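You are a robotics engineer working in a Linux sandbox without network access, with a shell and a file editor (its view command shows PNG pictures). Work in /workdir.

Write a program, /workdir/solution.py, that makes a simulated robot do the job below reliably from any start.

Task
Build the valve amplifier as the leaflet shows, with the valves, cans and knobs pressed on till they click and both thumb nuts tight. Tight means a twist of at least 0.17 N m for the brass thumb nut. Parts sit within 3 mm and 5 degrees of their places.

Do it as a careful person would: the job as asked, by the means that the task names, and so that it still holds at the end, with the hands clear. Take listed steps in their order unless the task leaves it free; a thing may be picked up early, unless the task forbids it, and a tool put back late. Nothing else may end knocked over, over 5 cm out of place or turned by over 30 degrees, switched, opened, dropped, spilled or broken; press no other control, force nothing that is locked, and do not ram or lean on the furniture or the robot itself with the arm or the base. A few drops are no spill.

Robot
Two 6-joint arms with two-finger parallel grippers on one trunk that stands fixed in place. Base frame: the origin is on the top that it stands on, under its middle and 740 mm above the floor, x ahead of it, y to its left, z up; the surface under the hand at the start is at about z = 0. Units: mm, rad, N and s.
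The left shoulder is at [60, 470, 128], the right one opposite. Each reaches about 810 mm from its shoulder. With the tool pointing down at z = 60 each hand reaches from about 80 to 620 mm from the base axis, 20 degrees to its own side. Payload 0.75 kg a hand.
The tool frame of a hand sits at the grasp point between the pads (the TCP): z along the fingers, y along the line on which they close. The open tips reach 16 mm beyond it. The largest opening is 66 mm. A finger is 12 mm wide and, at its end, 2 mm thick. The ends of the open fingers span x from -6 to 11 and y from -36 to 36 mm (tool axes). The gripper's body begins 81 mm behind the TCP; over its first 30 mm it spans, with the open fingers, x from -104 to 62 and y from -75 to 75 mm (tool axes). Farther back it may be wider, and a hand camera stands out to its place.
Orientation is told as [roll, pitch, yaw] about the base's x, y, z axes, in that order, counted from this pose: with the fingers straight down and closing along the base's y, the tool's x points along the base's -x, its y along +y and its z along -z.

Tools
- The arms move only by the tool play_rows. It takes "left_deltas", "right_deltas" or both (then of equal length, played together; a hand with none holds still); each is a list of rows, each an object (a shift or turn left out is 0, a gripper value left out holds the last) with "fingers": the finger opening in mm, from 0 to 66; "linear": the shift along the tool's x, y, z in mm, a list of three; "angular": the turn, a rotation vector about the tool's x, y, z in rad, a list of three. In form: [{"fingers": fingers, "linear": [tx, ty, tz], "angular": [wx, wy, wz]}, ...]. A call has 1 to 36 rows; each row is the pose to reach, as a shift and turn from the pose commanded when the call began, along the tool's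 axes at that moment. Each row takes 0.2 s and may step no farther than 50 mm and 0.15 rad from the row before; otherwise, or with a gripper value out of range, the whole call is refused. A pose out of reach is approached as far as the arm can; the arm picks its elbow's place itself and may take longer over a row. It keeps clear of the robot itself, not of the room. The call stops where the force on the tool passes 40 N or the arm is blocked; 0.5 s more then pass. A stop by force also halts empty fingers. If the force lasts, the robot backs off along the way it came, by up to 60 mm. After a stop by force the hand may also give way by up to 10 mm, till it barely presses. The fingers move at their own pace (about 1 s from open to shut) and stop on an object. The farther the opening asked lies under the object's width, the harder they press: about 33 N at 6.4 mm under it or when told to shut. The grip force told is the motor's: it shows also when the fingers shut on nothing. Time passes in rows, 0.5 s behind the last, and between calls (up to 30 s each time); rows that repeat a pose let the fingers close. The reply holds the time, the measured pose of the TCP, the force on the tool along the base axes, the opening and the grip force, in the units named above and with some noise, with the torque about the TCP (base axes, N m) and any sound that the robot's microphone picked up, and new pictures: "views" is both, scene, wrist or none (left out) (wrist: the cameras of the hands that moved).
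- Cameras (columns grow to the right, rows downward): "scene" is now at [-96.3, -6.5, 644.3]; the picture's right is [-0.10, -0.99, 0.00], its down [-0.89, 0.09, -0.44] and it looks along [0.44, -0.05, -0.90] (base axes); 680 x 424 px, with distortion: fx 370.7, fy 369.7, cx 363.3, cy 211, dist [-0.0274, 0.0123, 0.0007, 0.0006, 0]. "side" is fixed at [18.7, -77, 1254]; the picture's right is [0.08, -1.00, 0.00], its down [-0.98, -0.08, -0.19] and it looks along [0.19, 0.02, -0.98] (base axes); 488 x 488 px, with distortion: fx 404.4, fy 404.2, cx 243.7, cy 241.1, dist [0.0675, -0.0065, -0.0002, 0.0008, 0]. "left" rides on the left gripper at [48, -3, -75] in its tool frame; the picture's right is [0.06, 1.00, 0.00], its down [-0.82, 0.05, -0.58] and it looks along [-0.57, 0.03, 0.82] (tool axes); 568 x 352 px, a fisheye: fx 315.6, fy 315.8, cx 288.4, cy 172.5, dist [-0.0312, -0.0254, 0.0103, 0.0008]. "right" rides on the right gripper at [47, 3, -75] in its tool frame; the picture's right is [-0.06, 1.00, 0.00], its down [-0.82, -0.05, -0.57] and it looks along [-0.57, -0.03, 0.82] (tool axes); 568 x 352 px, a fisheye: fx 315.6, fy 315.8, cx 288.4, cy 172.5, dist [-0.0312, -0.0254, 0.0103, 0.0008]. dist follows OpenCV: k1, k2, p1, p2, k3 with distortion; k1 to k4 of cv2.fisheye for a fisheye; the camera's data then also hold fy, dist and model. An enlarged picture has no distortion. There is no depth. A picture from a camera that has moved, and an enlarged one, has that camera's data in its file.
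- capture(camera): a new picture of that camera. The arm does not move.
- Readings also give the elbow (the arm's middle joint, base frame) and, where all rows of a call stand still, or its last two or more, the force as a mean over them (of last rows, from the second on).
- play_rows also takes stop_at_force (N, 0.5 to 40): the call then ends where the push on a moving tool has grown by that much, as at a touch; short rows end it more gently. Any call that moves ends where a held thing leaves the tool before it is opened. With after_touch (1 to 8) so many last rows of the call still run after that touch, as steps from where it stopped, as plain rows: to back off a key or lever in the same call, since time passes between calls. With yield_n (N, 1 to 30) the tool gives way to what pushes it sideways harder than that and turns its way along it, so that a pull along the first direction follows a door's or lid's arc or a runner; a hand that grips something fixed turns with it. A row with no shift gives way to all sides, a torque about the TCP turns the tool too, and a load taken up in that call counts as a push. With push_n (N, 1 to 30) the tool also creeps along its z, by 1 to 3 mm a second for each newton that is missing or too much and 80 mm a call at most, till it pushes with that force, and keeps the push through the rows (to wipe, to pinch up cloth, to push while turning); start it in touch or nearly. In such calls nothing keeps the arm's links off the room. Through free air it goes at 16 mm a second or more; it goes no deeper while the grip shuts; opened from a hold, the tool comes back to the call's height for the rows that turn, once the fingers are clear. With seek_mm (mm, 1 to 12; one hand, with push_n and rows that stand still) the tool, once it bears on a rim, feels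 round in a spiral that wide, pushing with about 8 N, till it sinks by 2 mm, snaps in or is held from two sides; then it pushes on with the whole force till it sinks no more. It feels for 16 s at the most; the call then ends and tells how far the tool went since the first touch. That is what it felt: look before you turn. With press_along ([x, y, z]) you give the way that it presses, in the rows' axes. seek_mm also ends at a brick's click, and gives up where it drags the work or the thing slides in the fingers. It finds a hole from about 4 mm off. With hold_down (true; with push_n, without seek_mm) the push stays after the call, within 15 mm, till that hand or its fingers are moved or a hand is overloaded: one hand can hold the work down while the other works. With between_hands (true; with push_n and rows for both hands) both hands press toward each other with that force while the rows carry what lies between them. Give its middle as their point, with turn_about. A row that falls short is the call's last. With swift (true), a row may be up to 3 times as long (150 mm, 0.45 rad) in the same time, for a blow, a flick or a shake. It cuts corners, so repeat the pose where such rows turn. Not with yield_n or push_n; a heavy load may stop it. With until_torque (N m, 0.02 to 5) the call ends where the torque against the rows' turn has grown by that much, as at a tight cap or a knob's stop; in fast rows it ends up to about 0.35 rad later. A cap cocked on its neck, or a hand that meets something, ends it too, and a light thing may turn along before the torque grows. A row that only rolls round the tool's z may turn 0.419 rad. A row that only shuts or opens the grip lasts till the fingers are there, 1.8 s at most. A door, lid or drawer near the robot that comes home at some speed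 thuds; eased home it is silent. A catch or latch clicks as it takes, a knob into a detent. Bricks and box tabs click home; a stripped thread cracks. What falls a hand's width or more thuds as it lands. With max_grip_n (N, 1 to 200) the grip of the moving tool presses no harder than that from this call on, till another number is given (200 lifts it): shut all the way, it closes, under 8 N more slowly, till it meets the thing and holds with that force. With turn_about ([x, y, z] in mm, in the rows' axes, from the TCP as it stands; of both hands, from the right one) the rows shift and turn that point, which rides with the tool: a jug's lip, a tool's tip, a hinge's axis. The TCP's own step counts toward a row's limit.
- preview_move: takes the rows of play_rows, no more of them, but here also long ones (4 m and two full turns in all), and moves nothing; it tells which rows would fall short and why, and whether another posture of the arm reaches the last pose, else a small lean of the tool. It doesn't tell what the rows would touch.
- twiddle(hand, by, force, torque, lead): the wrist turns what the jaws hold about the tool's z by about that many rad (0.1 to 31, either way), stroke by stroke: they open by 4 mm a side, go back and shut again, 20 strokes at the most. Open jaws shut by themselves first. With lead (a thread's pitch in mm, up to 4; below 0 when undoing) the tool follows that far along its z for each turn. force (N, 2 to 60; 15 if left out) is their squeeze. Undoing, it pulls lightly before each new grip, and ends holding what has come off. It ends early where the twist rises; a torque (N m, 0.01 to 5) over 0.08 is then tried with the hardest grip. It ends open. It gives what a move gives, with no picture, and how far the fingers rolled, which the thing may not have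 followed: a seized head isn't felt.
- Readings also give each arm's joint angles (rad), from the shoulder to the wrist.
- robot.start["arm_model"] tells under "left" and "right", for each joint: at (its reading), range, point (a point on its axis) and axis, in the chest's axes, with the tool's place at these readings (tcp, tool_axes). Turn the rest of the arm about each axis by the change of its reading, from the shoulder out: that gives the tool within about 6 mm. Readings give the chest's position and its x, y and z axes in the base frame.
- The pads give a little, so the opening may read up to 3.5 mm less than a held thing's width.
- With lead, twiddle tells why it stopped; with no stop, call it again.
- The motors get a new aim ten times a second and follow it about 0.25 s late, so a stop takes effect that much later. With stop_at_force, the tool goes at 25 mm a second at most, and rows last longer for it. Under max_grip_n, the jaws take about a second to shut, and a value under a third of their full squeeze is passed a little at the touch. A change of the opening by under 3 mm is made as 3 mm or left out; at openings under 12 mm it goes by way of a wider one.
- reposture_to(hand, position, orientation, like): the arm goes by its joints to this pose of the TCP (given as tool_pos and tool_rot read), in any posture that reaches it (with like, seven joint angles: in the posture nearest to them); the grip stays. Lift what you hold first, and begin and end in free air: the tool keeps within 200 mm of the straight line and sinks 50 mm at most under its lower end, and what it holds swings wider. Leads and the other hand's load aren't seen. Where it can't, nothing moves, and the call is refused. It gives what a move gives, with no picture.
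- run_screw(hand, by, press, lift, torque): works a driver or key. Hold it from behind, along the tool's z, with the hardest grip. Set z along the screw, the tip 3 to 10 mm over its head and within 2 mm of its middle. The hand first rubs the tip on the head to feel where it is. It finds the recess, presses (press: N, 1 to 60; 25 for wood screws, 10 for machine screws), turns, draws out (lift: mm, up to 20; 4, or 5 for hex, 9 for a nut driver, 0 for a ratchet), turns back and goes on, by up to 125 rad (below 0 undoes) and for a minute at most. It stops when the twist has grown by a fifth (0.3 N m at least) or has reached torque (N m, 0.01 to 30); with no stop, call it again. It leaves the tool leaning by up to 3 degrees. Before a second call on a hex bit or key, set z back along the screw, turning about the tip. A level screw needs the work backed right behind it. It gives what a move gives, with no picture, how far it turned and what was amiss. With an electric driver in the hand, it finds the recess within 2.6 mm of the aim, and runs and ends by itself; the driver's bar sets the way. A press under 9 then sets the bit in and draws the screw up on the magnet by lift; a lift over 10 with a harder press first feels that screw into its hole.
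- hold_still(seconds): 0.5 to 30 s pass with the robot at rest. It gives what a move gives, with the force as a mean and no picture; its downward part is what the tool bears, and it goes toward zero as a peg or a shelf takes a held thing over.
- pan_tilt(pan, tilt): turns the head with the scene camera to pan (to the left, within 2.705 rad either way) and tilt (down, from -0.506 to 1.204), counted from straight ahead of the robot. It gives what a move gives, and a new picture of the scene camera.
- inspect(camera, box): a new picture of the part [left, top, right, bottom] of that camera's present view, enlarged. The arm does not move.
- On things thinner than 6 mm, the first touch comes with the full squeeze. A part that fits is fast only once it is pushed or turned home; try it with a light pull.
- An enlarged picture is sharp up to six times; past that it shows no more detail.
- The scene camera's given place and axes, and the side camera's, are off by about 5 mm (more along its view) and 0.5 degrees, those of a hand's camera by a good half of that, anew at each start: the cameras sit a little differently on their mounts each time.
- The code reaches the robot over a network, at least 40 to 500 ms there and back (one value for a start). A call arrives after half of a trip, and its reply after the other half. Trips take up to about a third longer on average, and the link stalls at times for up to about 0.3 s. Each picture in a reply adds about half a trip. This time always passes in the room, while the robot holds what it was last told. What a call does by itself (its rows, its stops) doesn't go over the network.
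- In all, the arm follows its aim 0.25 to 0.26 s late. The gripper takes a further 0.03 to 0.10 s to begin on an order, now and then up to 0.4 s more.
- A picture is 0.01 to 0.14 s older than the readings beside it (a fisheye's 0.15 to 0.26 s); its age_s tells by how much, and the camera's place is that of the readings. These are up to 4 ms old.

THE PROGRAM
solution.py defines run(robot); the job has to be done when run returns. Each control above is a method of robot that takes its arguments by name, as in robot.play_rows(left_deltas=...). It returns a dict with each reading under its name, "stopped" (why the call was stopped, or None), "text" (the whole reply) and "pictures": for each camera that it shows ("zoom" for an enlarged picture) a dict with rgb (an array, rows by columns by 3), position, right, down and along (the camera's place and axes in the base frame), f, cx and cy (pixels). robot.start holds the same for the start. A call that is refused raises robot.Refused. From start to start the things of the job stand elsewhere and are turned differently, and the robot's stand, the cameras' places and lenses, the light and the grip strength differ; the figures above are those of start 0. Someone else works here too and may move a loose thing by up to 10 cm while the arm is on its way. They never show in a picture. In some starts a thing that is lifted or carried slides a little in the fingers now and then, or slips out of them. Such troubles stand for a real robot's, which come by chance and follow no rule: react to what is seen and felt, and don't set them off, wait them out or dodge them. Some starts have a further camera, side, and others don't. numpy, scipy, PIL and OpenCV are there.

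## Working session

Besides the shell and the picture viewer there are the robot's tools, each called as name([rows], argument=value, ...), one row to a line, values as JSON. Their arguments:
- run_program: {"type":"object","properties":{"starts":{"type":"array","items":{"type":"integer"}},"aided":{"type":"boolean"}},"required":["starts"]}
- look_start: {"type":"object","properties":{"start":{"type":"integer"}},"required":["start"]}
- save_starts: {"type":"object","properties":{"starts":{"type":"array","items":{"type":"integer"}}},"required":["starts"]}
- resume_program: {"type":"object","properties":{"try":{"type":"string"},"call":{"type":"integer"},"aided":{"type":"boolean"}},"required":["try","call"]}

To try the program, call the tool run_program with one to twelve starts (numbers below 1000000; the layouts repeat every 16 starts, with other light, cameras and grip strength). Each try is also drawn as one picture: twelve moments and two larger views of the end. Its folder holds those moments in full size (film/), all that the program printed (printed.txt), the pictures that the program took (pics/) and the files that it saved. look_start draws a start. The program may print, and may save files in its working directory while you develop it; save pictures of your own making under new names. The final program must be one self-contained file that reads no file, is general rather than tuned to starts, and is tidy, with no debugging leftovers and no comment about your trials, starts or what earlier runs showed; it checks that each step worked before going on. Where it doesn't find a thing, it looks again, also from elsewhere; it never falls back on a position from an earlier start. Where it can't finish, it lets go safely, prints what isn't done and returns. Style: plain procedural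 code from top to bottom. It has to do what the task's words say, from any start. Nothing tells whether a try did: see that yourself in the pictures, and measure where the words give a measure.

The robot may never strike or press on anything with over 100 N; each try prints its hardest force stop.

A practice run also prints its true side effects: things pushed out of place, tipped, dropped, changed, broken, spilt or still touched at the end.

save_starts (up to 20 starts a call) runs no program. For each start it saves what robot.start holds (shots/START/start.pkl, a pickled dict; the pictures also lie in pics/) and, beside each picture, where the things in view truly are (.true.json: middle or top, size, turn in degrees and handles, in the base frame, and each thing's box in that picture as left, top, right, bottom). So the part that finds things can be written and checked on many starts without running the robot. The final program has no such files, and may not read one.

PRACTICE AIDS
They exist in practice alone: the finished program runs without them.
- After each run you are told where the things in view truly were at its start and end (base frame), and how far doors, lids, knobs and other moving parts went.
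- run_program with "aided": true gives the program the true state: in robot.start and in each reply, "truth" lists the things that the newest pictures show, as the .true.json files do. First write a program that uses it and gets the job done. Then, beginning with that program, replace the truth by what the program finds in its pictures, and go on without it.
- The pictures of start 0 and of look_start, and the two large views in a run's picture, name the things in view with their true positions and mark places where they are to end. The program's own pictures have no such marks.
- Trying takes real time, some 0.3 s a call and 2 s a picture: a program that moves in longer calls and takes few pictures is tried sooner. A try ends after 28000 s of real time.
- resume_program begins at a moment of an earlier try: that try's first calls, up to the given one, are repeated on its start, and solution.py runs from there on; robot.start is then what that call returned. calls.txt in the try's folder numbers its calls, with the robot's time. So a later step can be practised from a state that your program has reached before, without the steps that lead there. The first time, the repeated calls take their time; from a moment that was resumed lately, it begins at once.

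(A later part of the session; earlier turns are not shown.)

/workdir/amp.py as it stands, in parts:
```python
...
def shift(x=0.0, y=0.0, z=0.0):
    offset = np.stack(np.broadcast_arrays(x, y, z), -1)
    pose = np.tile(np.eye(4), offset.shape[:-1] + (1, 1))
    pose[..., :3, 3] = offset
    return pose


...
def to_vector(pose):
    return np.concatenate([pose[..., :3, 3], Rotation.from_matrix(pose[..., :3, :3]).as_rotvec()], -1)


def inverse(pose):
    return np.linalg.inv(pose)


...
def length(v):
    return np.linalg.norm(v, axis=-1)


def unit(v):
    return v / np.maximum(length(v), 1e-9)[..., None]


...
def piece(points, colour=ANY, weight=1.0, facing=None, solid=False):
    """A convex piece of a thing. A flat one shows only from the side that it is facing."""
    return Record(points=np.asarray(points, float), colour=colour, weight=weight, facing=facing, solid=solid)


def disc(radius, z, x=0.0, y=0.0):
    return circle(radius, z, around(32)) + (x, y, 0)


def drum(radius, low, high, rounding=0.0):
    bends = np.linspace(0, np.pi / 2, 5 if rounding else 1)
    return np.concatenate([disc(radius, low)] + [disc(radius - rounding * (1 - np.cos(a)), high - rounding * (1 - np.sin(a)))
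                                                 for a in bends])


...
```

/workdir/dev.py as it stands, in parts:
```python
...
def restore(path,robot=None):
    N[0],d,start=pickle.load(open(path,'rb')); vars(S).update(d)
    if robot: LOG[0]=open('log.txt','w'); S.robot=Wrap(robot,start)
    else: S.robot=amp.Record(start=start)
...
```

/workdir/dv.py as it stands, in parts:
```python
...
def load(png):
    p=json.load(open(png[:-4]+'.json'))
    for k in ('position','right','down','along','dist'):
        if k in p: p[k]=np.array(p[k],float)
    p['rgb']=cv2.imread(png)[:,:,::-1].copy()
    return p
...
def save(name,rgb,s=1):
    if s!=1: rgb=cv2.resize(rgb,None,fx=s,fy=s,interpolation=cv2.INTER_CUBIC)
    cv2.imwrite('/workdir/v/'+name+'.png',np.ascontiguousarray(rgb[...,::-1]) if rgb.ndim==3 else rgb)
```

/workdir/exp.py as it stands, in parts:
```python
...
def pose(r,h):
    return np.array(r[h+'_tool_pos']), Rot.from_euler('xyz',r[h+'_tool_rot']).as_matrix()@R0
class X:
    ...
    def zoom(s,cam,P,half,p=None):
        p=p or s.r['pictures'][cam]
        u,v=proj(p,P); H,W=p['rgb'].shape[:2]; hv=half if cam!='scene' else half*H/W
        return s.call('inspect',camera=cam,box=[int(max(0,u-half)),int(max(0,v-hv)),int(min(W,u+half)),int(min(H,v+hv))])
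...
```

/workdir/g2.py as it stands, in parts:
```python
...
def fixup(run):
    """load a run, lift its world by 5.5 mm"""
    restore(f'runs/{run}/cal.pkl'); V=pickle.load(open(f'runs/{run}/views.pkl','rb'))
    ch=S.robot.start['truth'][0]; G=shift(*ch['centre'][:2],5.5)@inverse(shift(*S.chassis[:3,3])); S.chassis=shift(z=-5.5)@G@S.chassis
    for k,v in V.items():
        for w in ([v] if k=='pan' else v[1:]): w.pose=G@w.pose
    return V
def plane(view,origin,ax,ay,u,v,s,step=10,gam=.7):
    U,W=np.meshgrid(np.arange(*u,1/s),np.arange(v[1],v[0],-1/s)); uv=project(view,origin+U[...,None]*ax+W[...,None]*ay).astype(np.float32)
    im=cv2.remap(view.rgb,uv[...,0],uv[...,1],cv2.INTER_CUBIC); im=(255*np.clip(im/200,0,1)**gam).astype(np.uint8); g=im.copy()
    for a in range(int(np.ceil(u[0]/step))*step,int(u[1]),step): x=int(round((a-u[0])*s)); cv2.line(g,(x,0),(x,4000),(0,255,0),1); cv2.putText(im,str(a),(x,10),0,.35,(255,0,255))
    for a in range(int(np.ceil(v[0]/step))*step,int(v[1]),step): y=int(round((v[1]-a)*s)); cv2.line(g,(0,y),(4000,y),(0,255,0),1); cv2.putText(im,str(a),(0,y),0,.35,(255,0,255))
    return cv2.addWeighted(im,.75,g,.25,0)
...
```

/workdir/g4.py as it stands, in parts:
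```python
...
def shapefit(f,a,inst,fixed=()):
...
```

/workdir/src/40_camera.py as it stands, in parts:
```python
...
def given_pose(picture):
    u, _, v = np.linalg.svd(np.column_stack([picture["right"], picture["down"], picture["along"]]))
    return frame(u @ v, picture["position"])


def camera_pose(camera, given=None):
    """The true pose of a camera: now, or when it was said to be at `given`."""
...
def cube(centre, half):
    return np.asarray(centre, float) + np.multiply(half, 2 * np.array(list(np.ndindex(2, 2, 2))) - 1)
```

View /workdir/v/a.png

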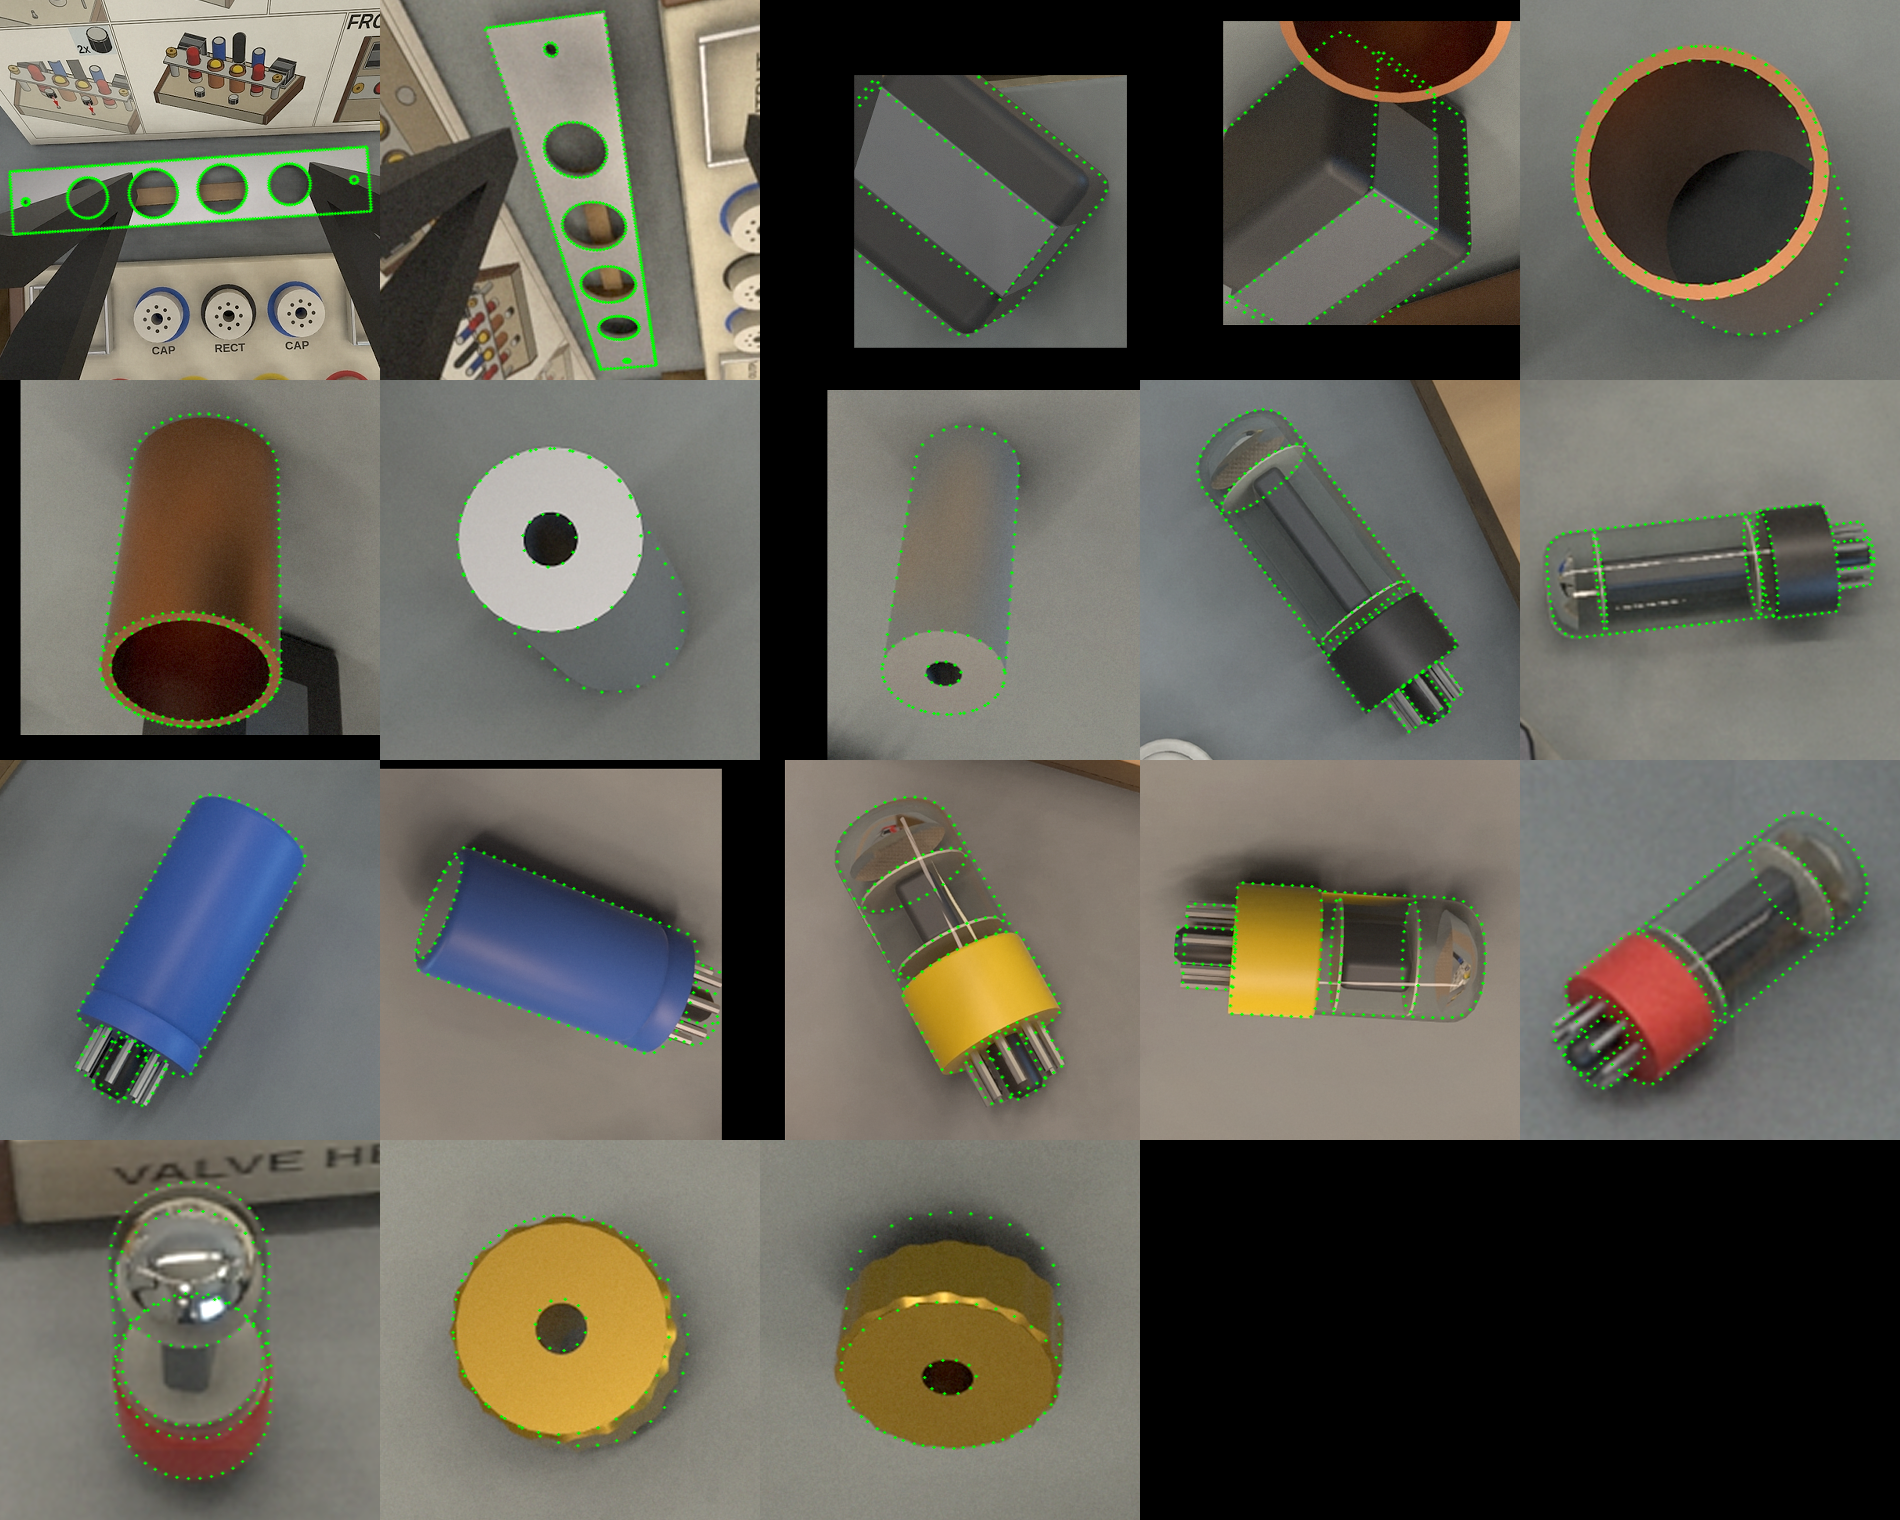

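```bash
cd /workdir && cat > g5.py <<'E'
from g4 import *
import glob
from dv import load
def calviews(run):
    restore(f'runs/{run}/cal.pkl'); acts=[l for l in open(f'runs/{run}/acts.txt') if ' inspect ' in l]; out=[]
    for l in acts:
        n=int(l.split()[0]); cam=l.split("'")[3]
        if n<=53 and cam!='scene':
            p=load(f'runs/{run}/pics/{n+1:03d}_zoom.png' if not glob.glob(f'runs/{run}/pics/{n:03d}_zoom.png') else f'runs/{run}/pics/{n:03d}_zoom.png'); g=given_pose(p)
            out.append(Record(camera=cam,rgb=p['rgb'],f=p['f'],centre=np.array([p['cx'],p['cy']]),given=g,pose=shift(z=5.5)@inverse(S.chassis)@camera_pose(cam,g),hidden_by=[]))
    return out
if __name__=='__main__':
    W=calviews('009_start38'); print([(np.round(w.pose[:3,3]),round(w.f)) for w in W])
    w=min(W,key=lambda w:length(w.pose[:2,3]))
    a=plane(w,np.array([0,0,45.5]),np.eye(3)[0],np.eye(3)[1],(-180,180),(-110,110),4.5,10)
    side=[]
    for w in sorted(W,key=lambda w:-length(w.pose[:2,3])/w.pose[2,3])[:2]:
        for c,hh in (((143,-6,0),(35,125)),((50,-70,0),(35,80))):
            if c[0]>100 and w.pose[0,3]>0: c=(-143,-6,0)
            d=unit((w.pose[:3,3]-c)*[1,1,0]); ax=np.cross(UP,d)
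            im=plane(w,np.array(c,float),ax,np.array(UP),(-20,20),(35,125),6,5); side.append(im)
    b=np.hstack(side); b=np.pad(b,((0,0),(0,a.shape[1]-b.shape[1]),(0,0)))
    save('a',np.vstack([a,b]))
E
python3 g5.py
```

```text
Traceback (most recent call last):
  File "/workdir/g5.py", line 13, in <module>
    W=calviews('009_start38'); print([(np.round(w.pose[:3,3]),round(w.f)) for w in W])
  File "/workdir/g5.py", line 9, in calviews
    p=load(f'runs/{run}/pics/{n+1:03d}_zoom.png' if not glob.glob(f'runs/{run}/pics/{n:03d}_zoom.png') else f'runs/{run}/pics/{n:03d}_zoom.png'); g=given_pose(p)
  File "/workdir/dv.py", line 6, in load
    p=json.load(open(png[:-4]+'.json'))
                ~~~~^^^^^^^^^^^^^^^^^^
FileNotFoundError: [Errno 2] No such file or directory: 'runs/009_start38/pics/018_zoom.json'
```

View /workdir/v/a.png

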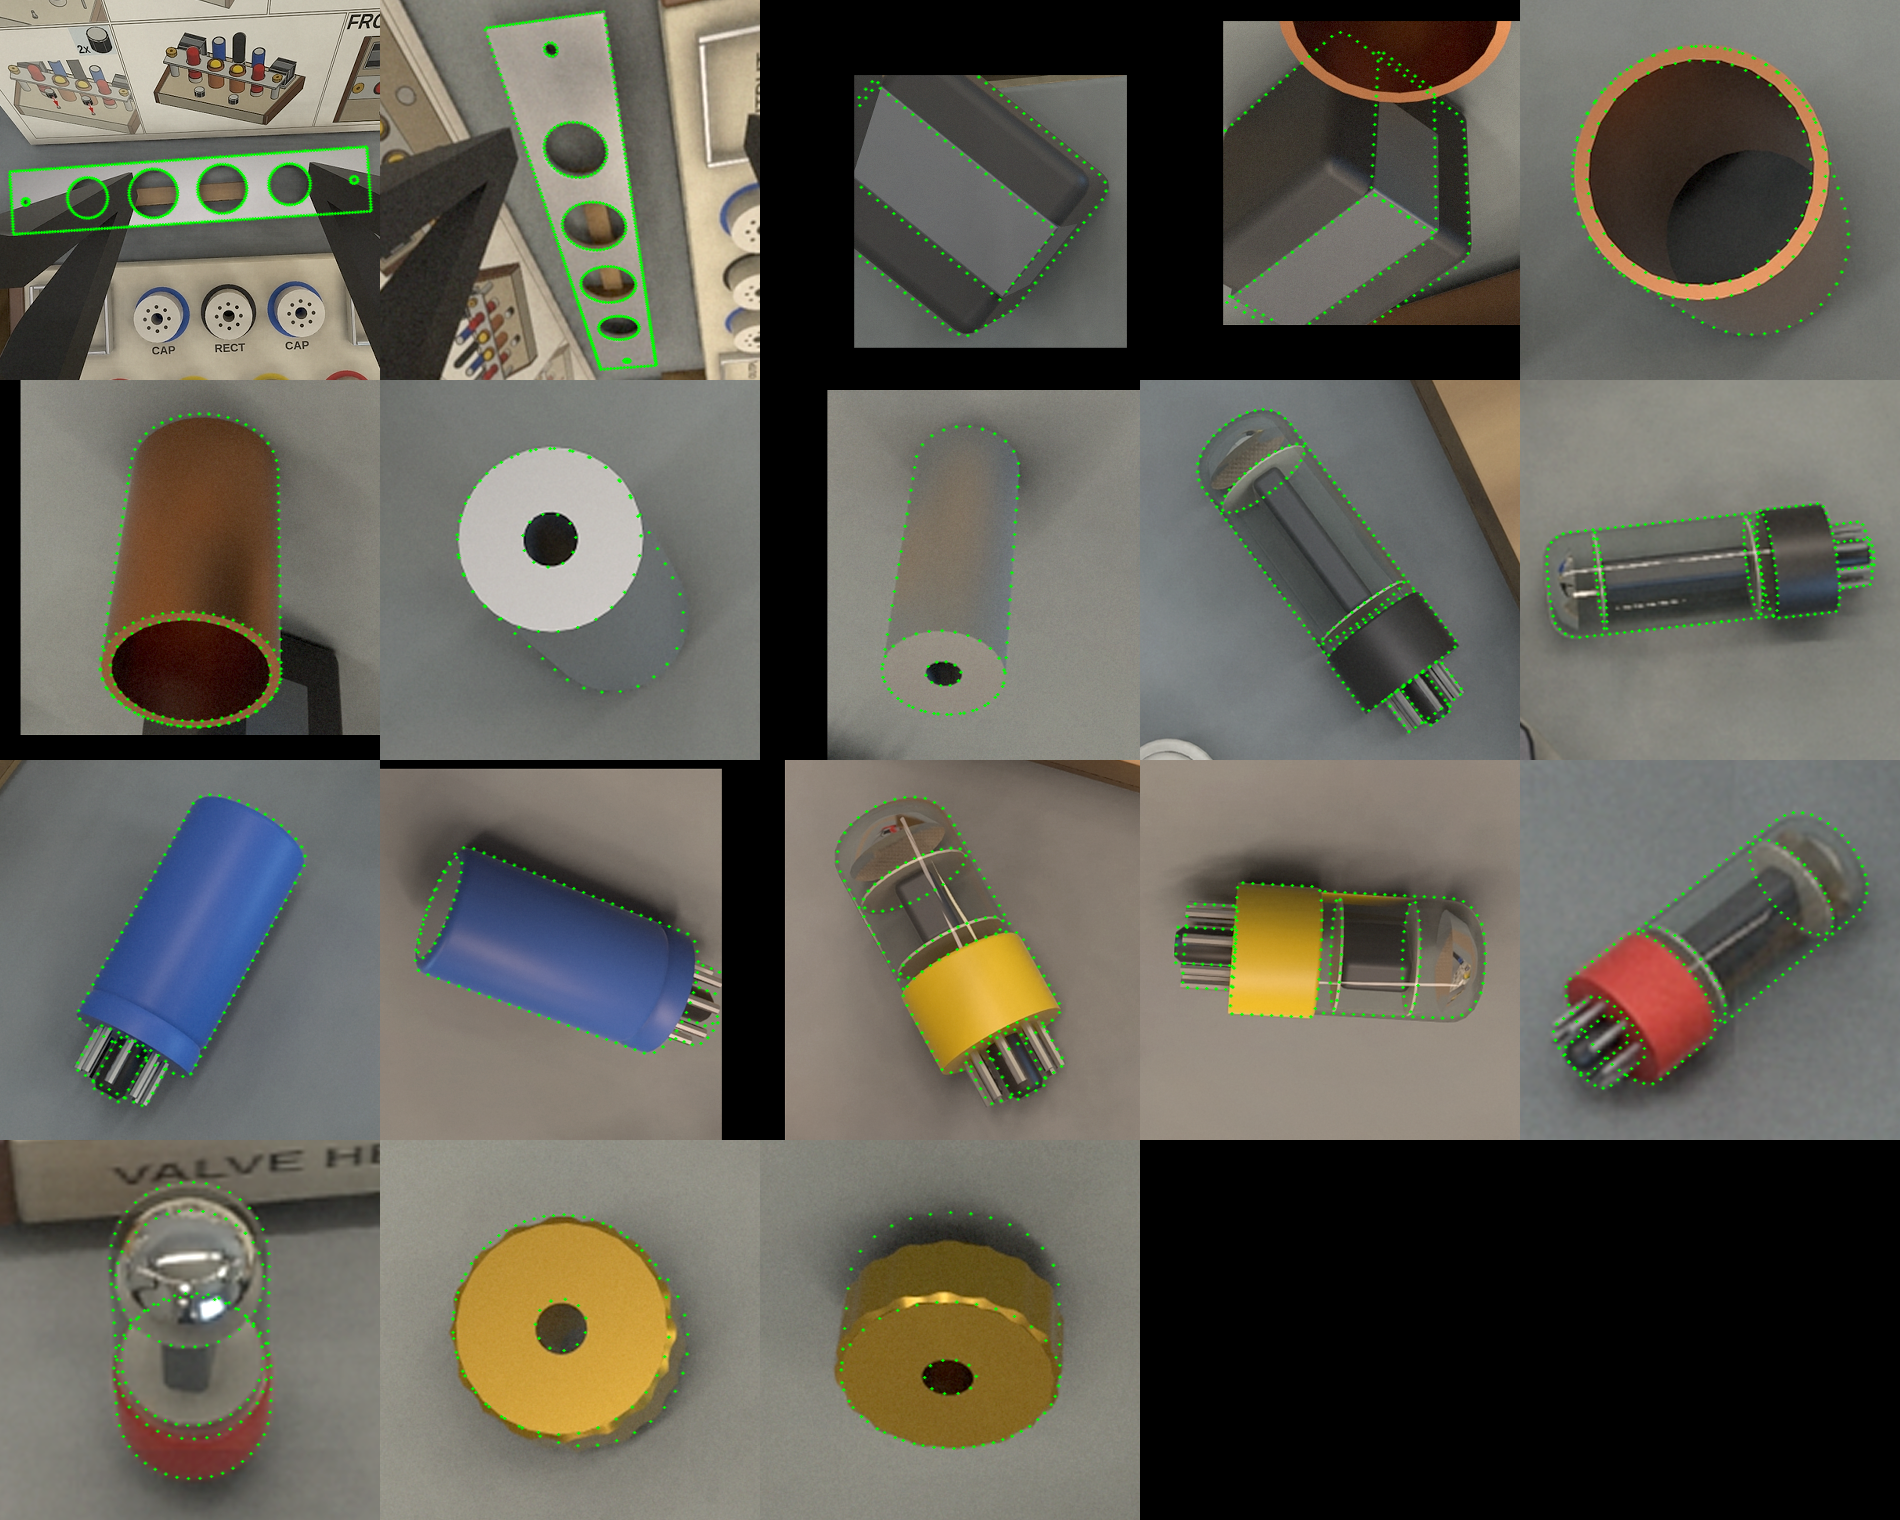

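```bash
cd /workdir && rm v/a.png; ls runs/009_start38/pics | grep png | tr '\n' ' ' | cut -c1-700; ls runs/009_start38/pics | wc -l; grep -c inspect runs/009_start38/acts.txt; grep inspect runs/009_start38/acts.txt | sed -n '9,13p'; cat runs/009_start38/pics/*zoom.json | head -c 400
```

```text
000_left.png 000_right.png 000_scene.png 000_side.png 006_scene.png 007_zoom.png 008_zoom.png 009_zoom.png 010_zoom.png 011_zoom.png 012_zoom.png 013_zoom.png 014_zoom.png 015_zoom.png 016_zoom.png 019_zoom.png 021_zoom.png 024_zoom.png 026_zoom.png 029_zoom.png 031_zoom.png 034_zoom.png 036_zoom.png 039_zoom.png 043_zoom.png 045_zoom.png 048_zoom.png 051_zoom.png 053_zoom.png 055_zoom.png 058_zoom.png 060_zoom.png 063_zoom.png 066_zoom.png 067_zoom.png 068_zoom.png 069_zoom.png 070_zoom.png 071_zoom.png 072_zoom.png 073_zoom.png 074_zoom.png 077_zoom.png 080_zoom.png 082_zoom.png 086_zoom.png 089_zoom.png 091_zoom.png 095_zoom.png 098_zoom.png 100_zoom.png 104_zoom.png 106_zoom.png 109_zoom
154
72
14 inspect {'camera': 'scene', 'box': [448, 276, 609, 373]}
15 inspect {'camera': 'scene', 'box': [338, 174, 445, 253]}
17 inspect {'camera': 'right', 'box': [170, 40, 397, 237]}
19 inspect {'camera': 'right', 'box': [102, 0, 431, 228]}
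21 inspect {'camera': 'right', 'box': [192, 40, 365, 199]}
{"position": [-87.5, -7.4, 653.3], "right": [-0.1008, -0.9949, 0.0], "down": [-0.826, 0.0837, -0.5574], "along": [0.5545, -0.0562, -0.8303], "f": 1279.4, "cx": 962.9, "cy": 520.6, "age_s": 0.037}{"position": [-87.5, -7.4, 653.3], "right": [-0.1008, -0.9949, 0.0], "down": [-0.826, 0.0837, -0.5574], "along": [0.5545, -0.0562, -0.8303], "f": 1283.6, "cx": 963.8, "cy": 127.8, "age_s": 0.022}{"position
```

```bash
cd /workdir && python3 - <<'E'
s=open('g5.py').read()
s=s.replace("for l in acts:","for l,fn in zip(acts,sorted(glob.glob(f'runs/{run}/pics/*zoom.png'))):")
i=s.index("p=load("); j=s.index("; g=given_pose"); s=s[:i]+"p=load(fn)"+s[j:]
s=s.replace("; print([(np.round(w.pose[:3,3]),round(w.f)) for w in W])","")
open('g5.py','w').write(s)
E
python3 g5.py
```

```text
(no output)
```

View /workdir/v/a.png

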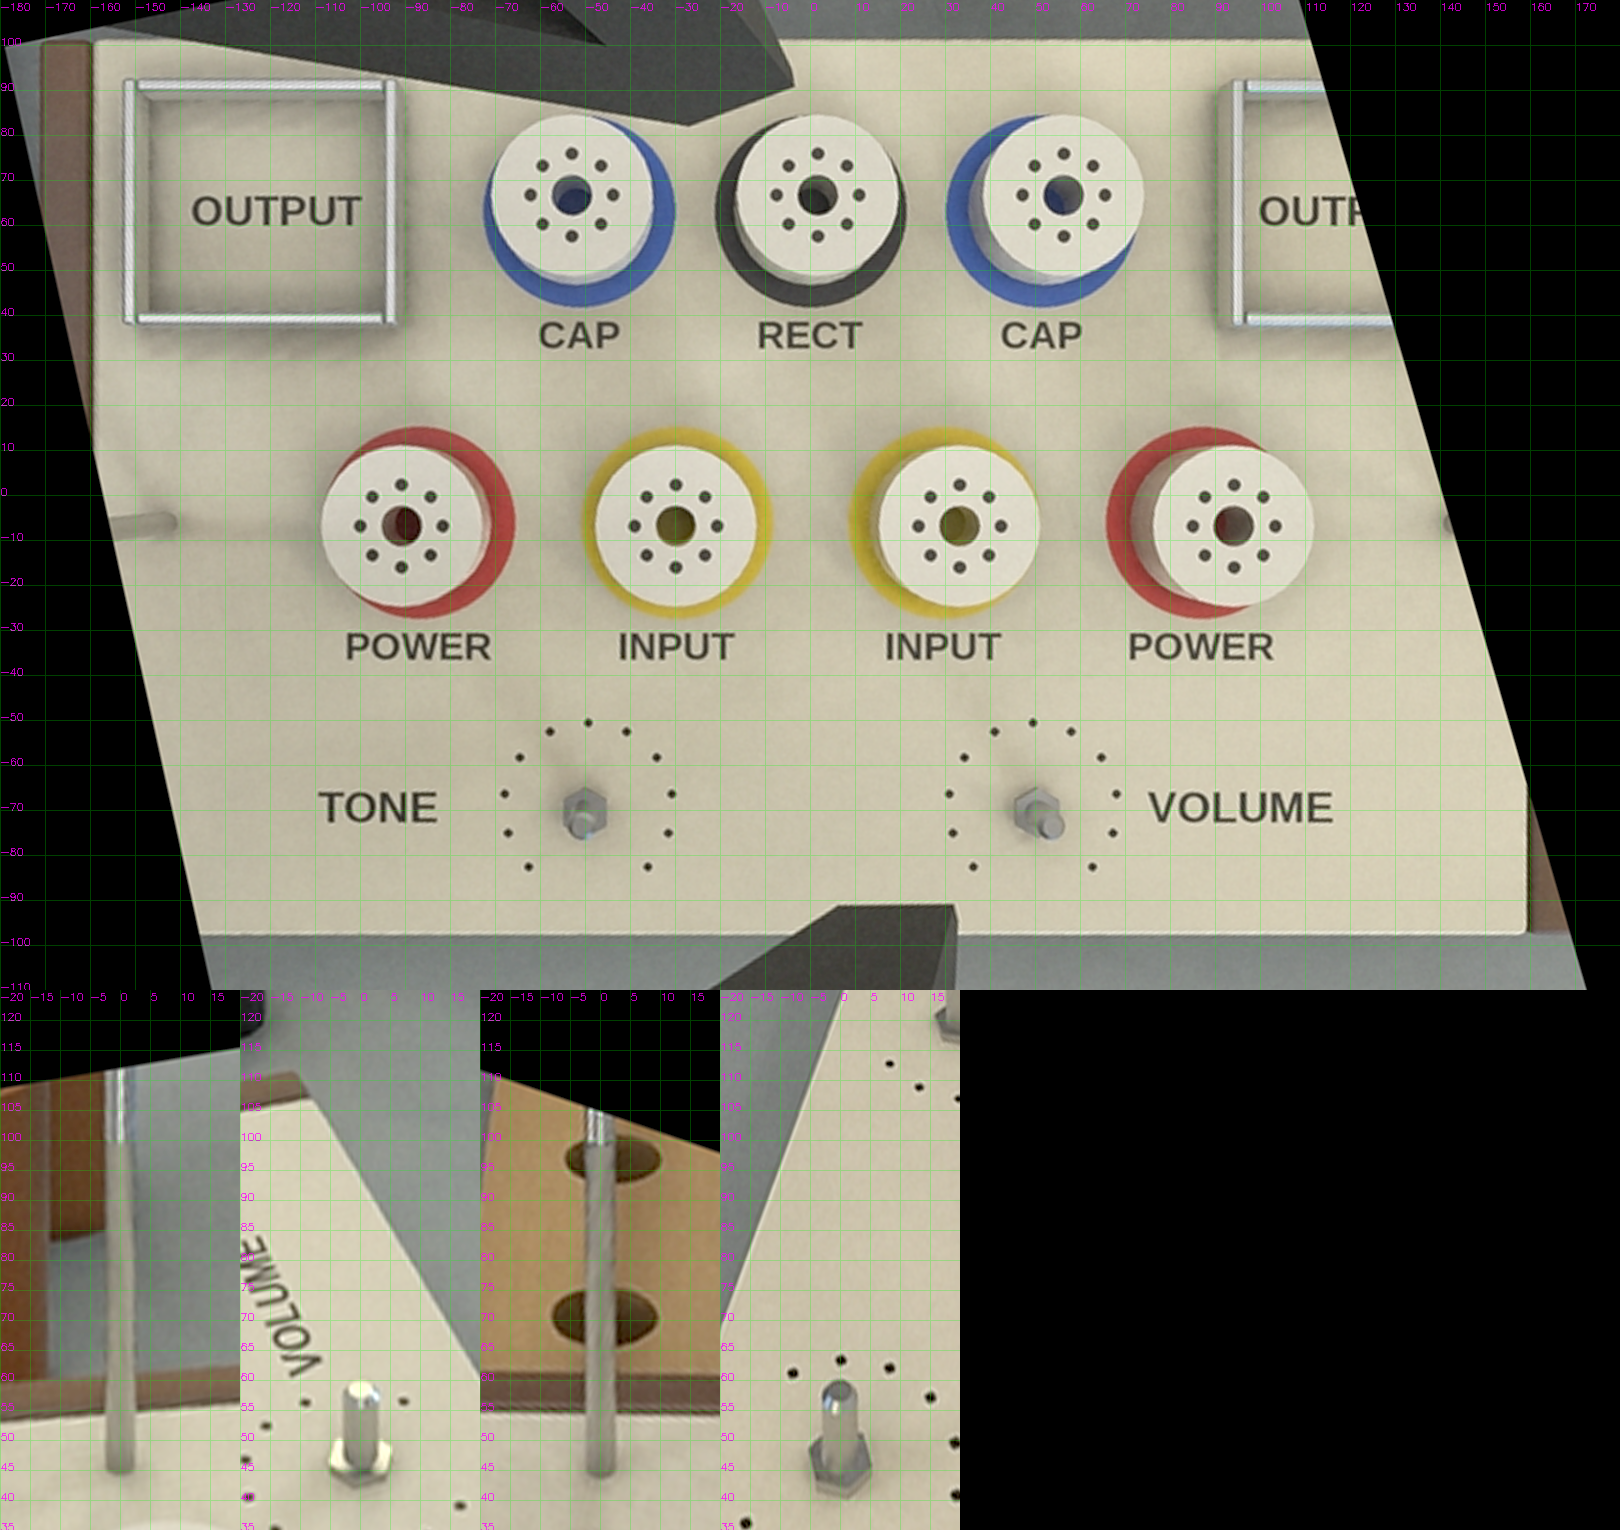

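```bash
cd /workdir && rm -f v/a.png; cat > g6.py <<'E'
from g5 import *
def ch(L,W,y0,zp,wx,wy,wl,ww,wz,t,sr,sz,br):
    P=[piece(cube((0,y0,zp),(L,W,0)),facing=UP)]
    for s in(-1,1): P+=[piece(cube((s*wx,wy,wz),(wl,ww,0)),facing=UP),piece(cube((s*wx,wy,wz),(wl+t,ww+t,0)),facing=UP)]
    for x,y,_ in SOCKETS: P+=[piece(disc(sr,sz,x,y),facing=UP),piece(disc(br,sz,x,y),facing=UP)]
    return P
inst=[(calviews(r)[::2],np.eye(4)) for r in('009_start38','009_start33')]
a,Ts,r=shapefit(ch,[159.3,99.5,1.8,45.5,118.8,62.6,27,23.6,55,2.4,17,59.7,4.2],inst); print(a,r,[to_vector(T) for T in Ts])
def nut(r,z0,top,cr,b): return [piece(drum(r,z0,top,.6),solid=True),piece(disc(r-.8,top),facing=UP),piece(disc(b,top),facing=UP),piece(drum(cr,0,z0))]
ims=[]
V=fixup('009_start33'); pan=V['pan']; pan.hidden_by=[]
# rack, leaflet, knobs in the panorama
for z,name in ((21,'rack'),):
    ims.append(plane(pan,np.array([0,0,z]),-np.eye(3)[1],np.eye(3)[0],(-320,320),(250,600),2.5,50))
save('a',ims[0])
for px,z in (): pass
E
python3 g6.py
```

```text
[159.6   99.72   2.    45.3  119.2   63.07  27.27  23.96  54.92   1.61  17.05  59.99   4.2 ] 0.09856778657999064 [array([ 0.04, -0.04, -0.65, -0.  , -0.  ,  0.  ]), array([-0.03,  0.09, -0.64,  0.  ,  0.  ,  0.  ])]
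```

View /workdir/v/a.png

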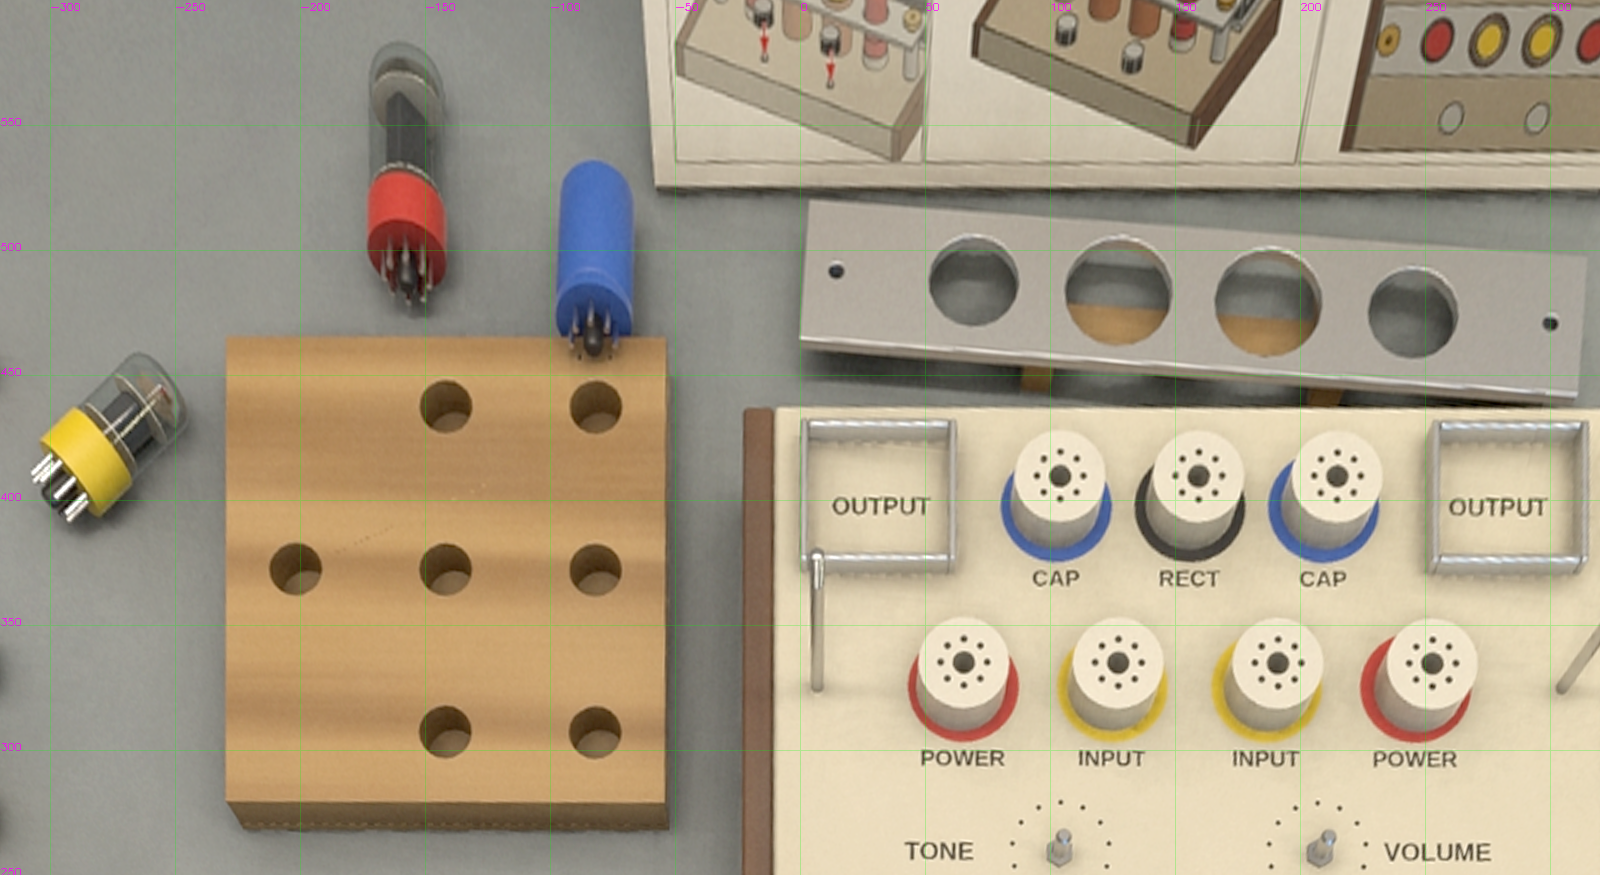

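```bash
cd /workdir && rm -f v/a.png; cat > g7.py <<'E'
from g5 import *
V=fixup('009_start33'); pan=V['pan']; pan.hidden_by=[]
g=[v for k,v in V.items() if k[0]=='valve guard'][0]
a=cv2.imread('shots/9/pics/000_side.png')[...,::-1]; b=cv2.imread('shots/15/pics/000_scene.png')[...,::-1]
print(pan.rgb.shape)
save('a',np.hstack([cv2.resize(a,(568,568)),cv2.resize(b,(911,568)),g[2].rgb]))
E
python3 g7.py
```

```text
(956, 1575, 3)
```

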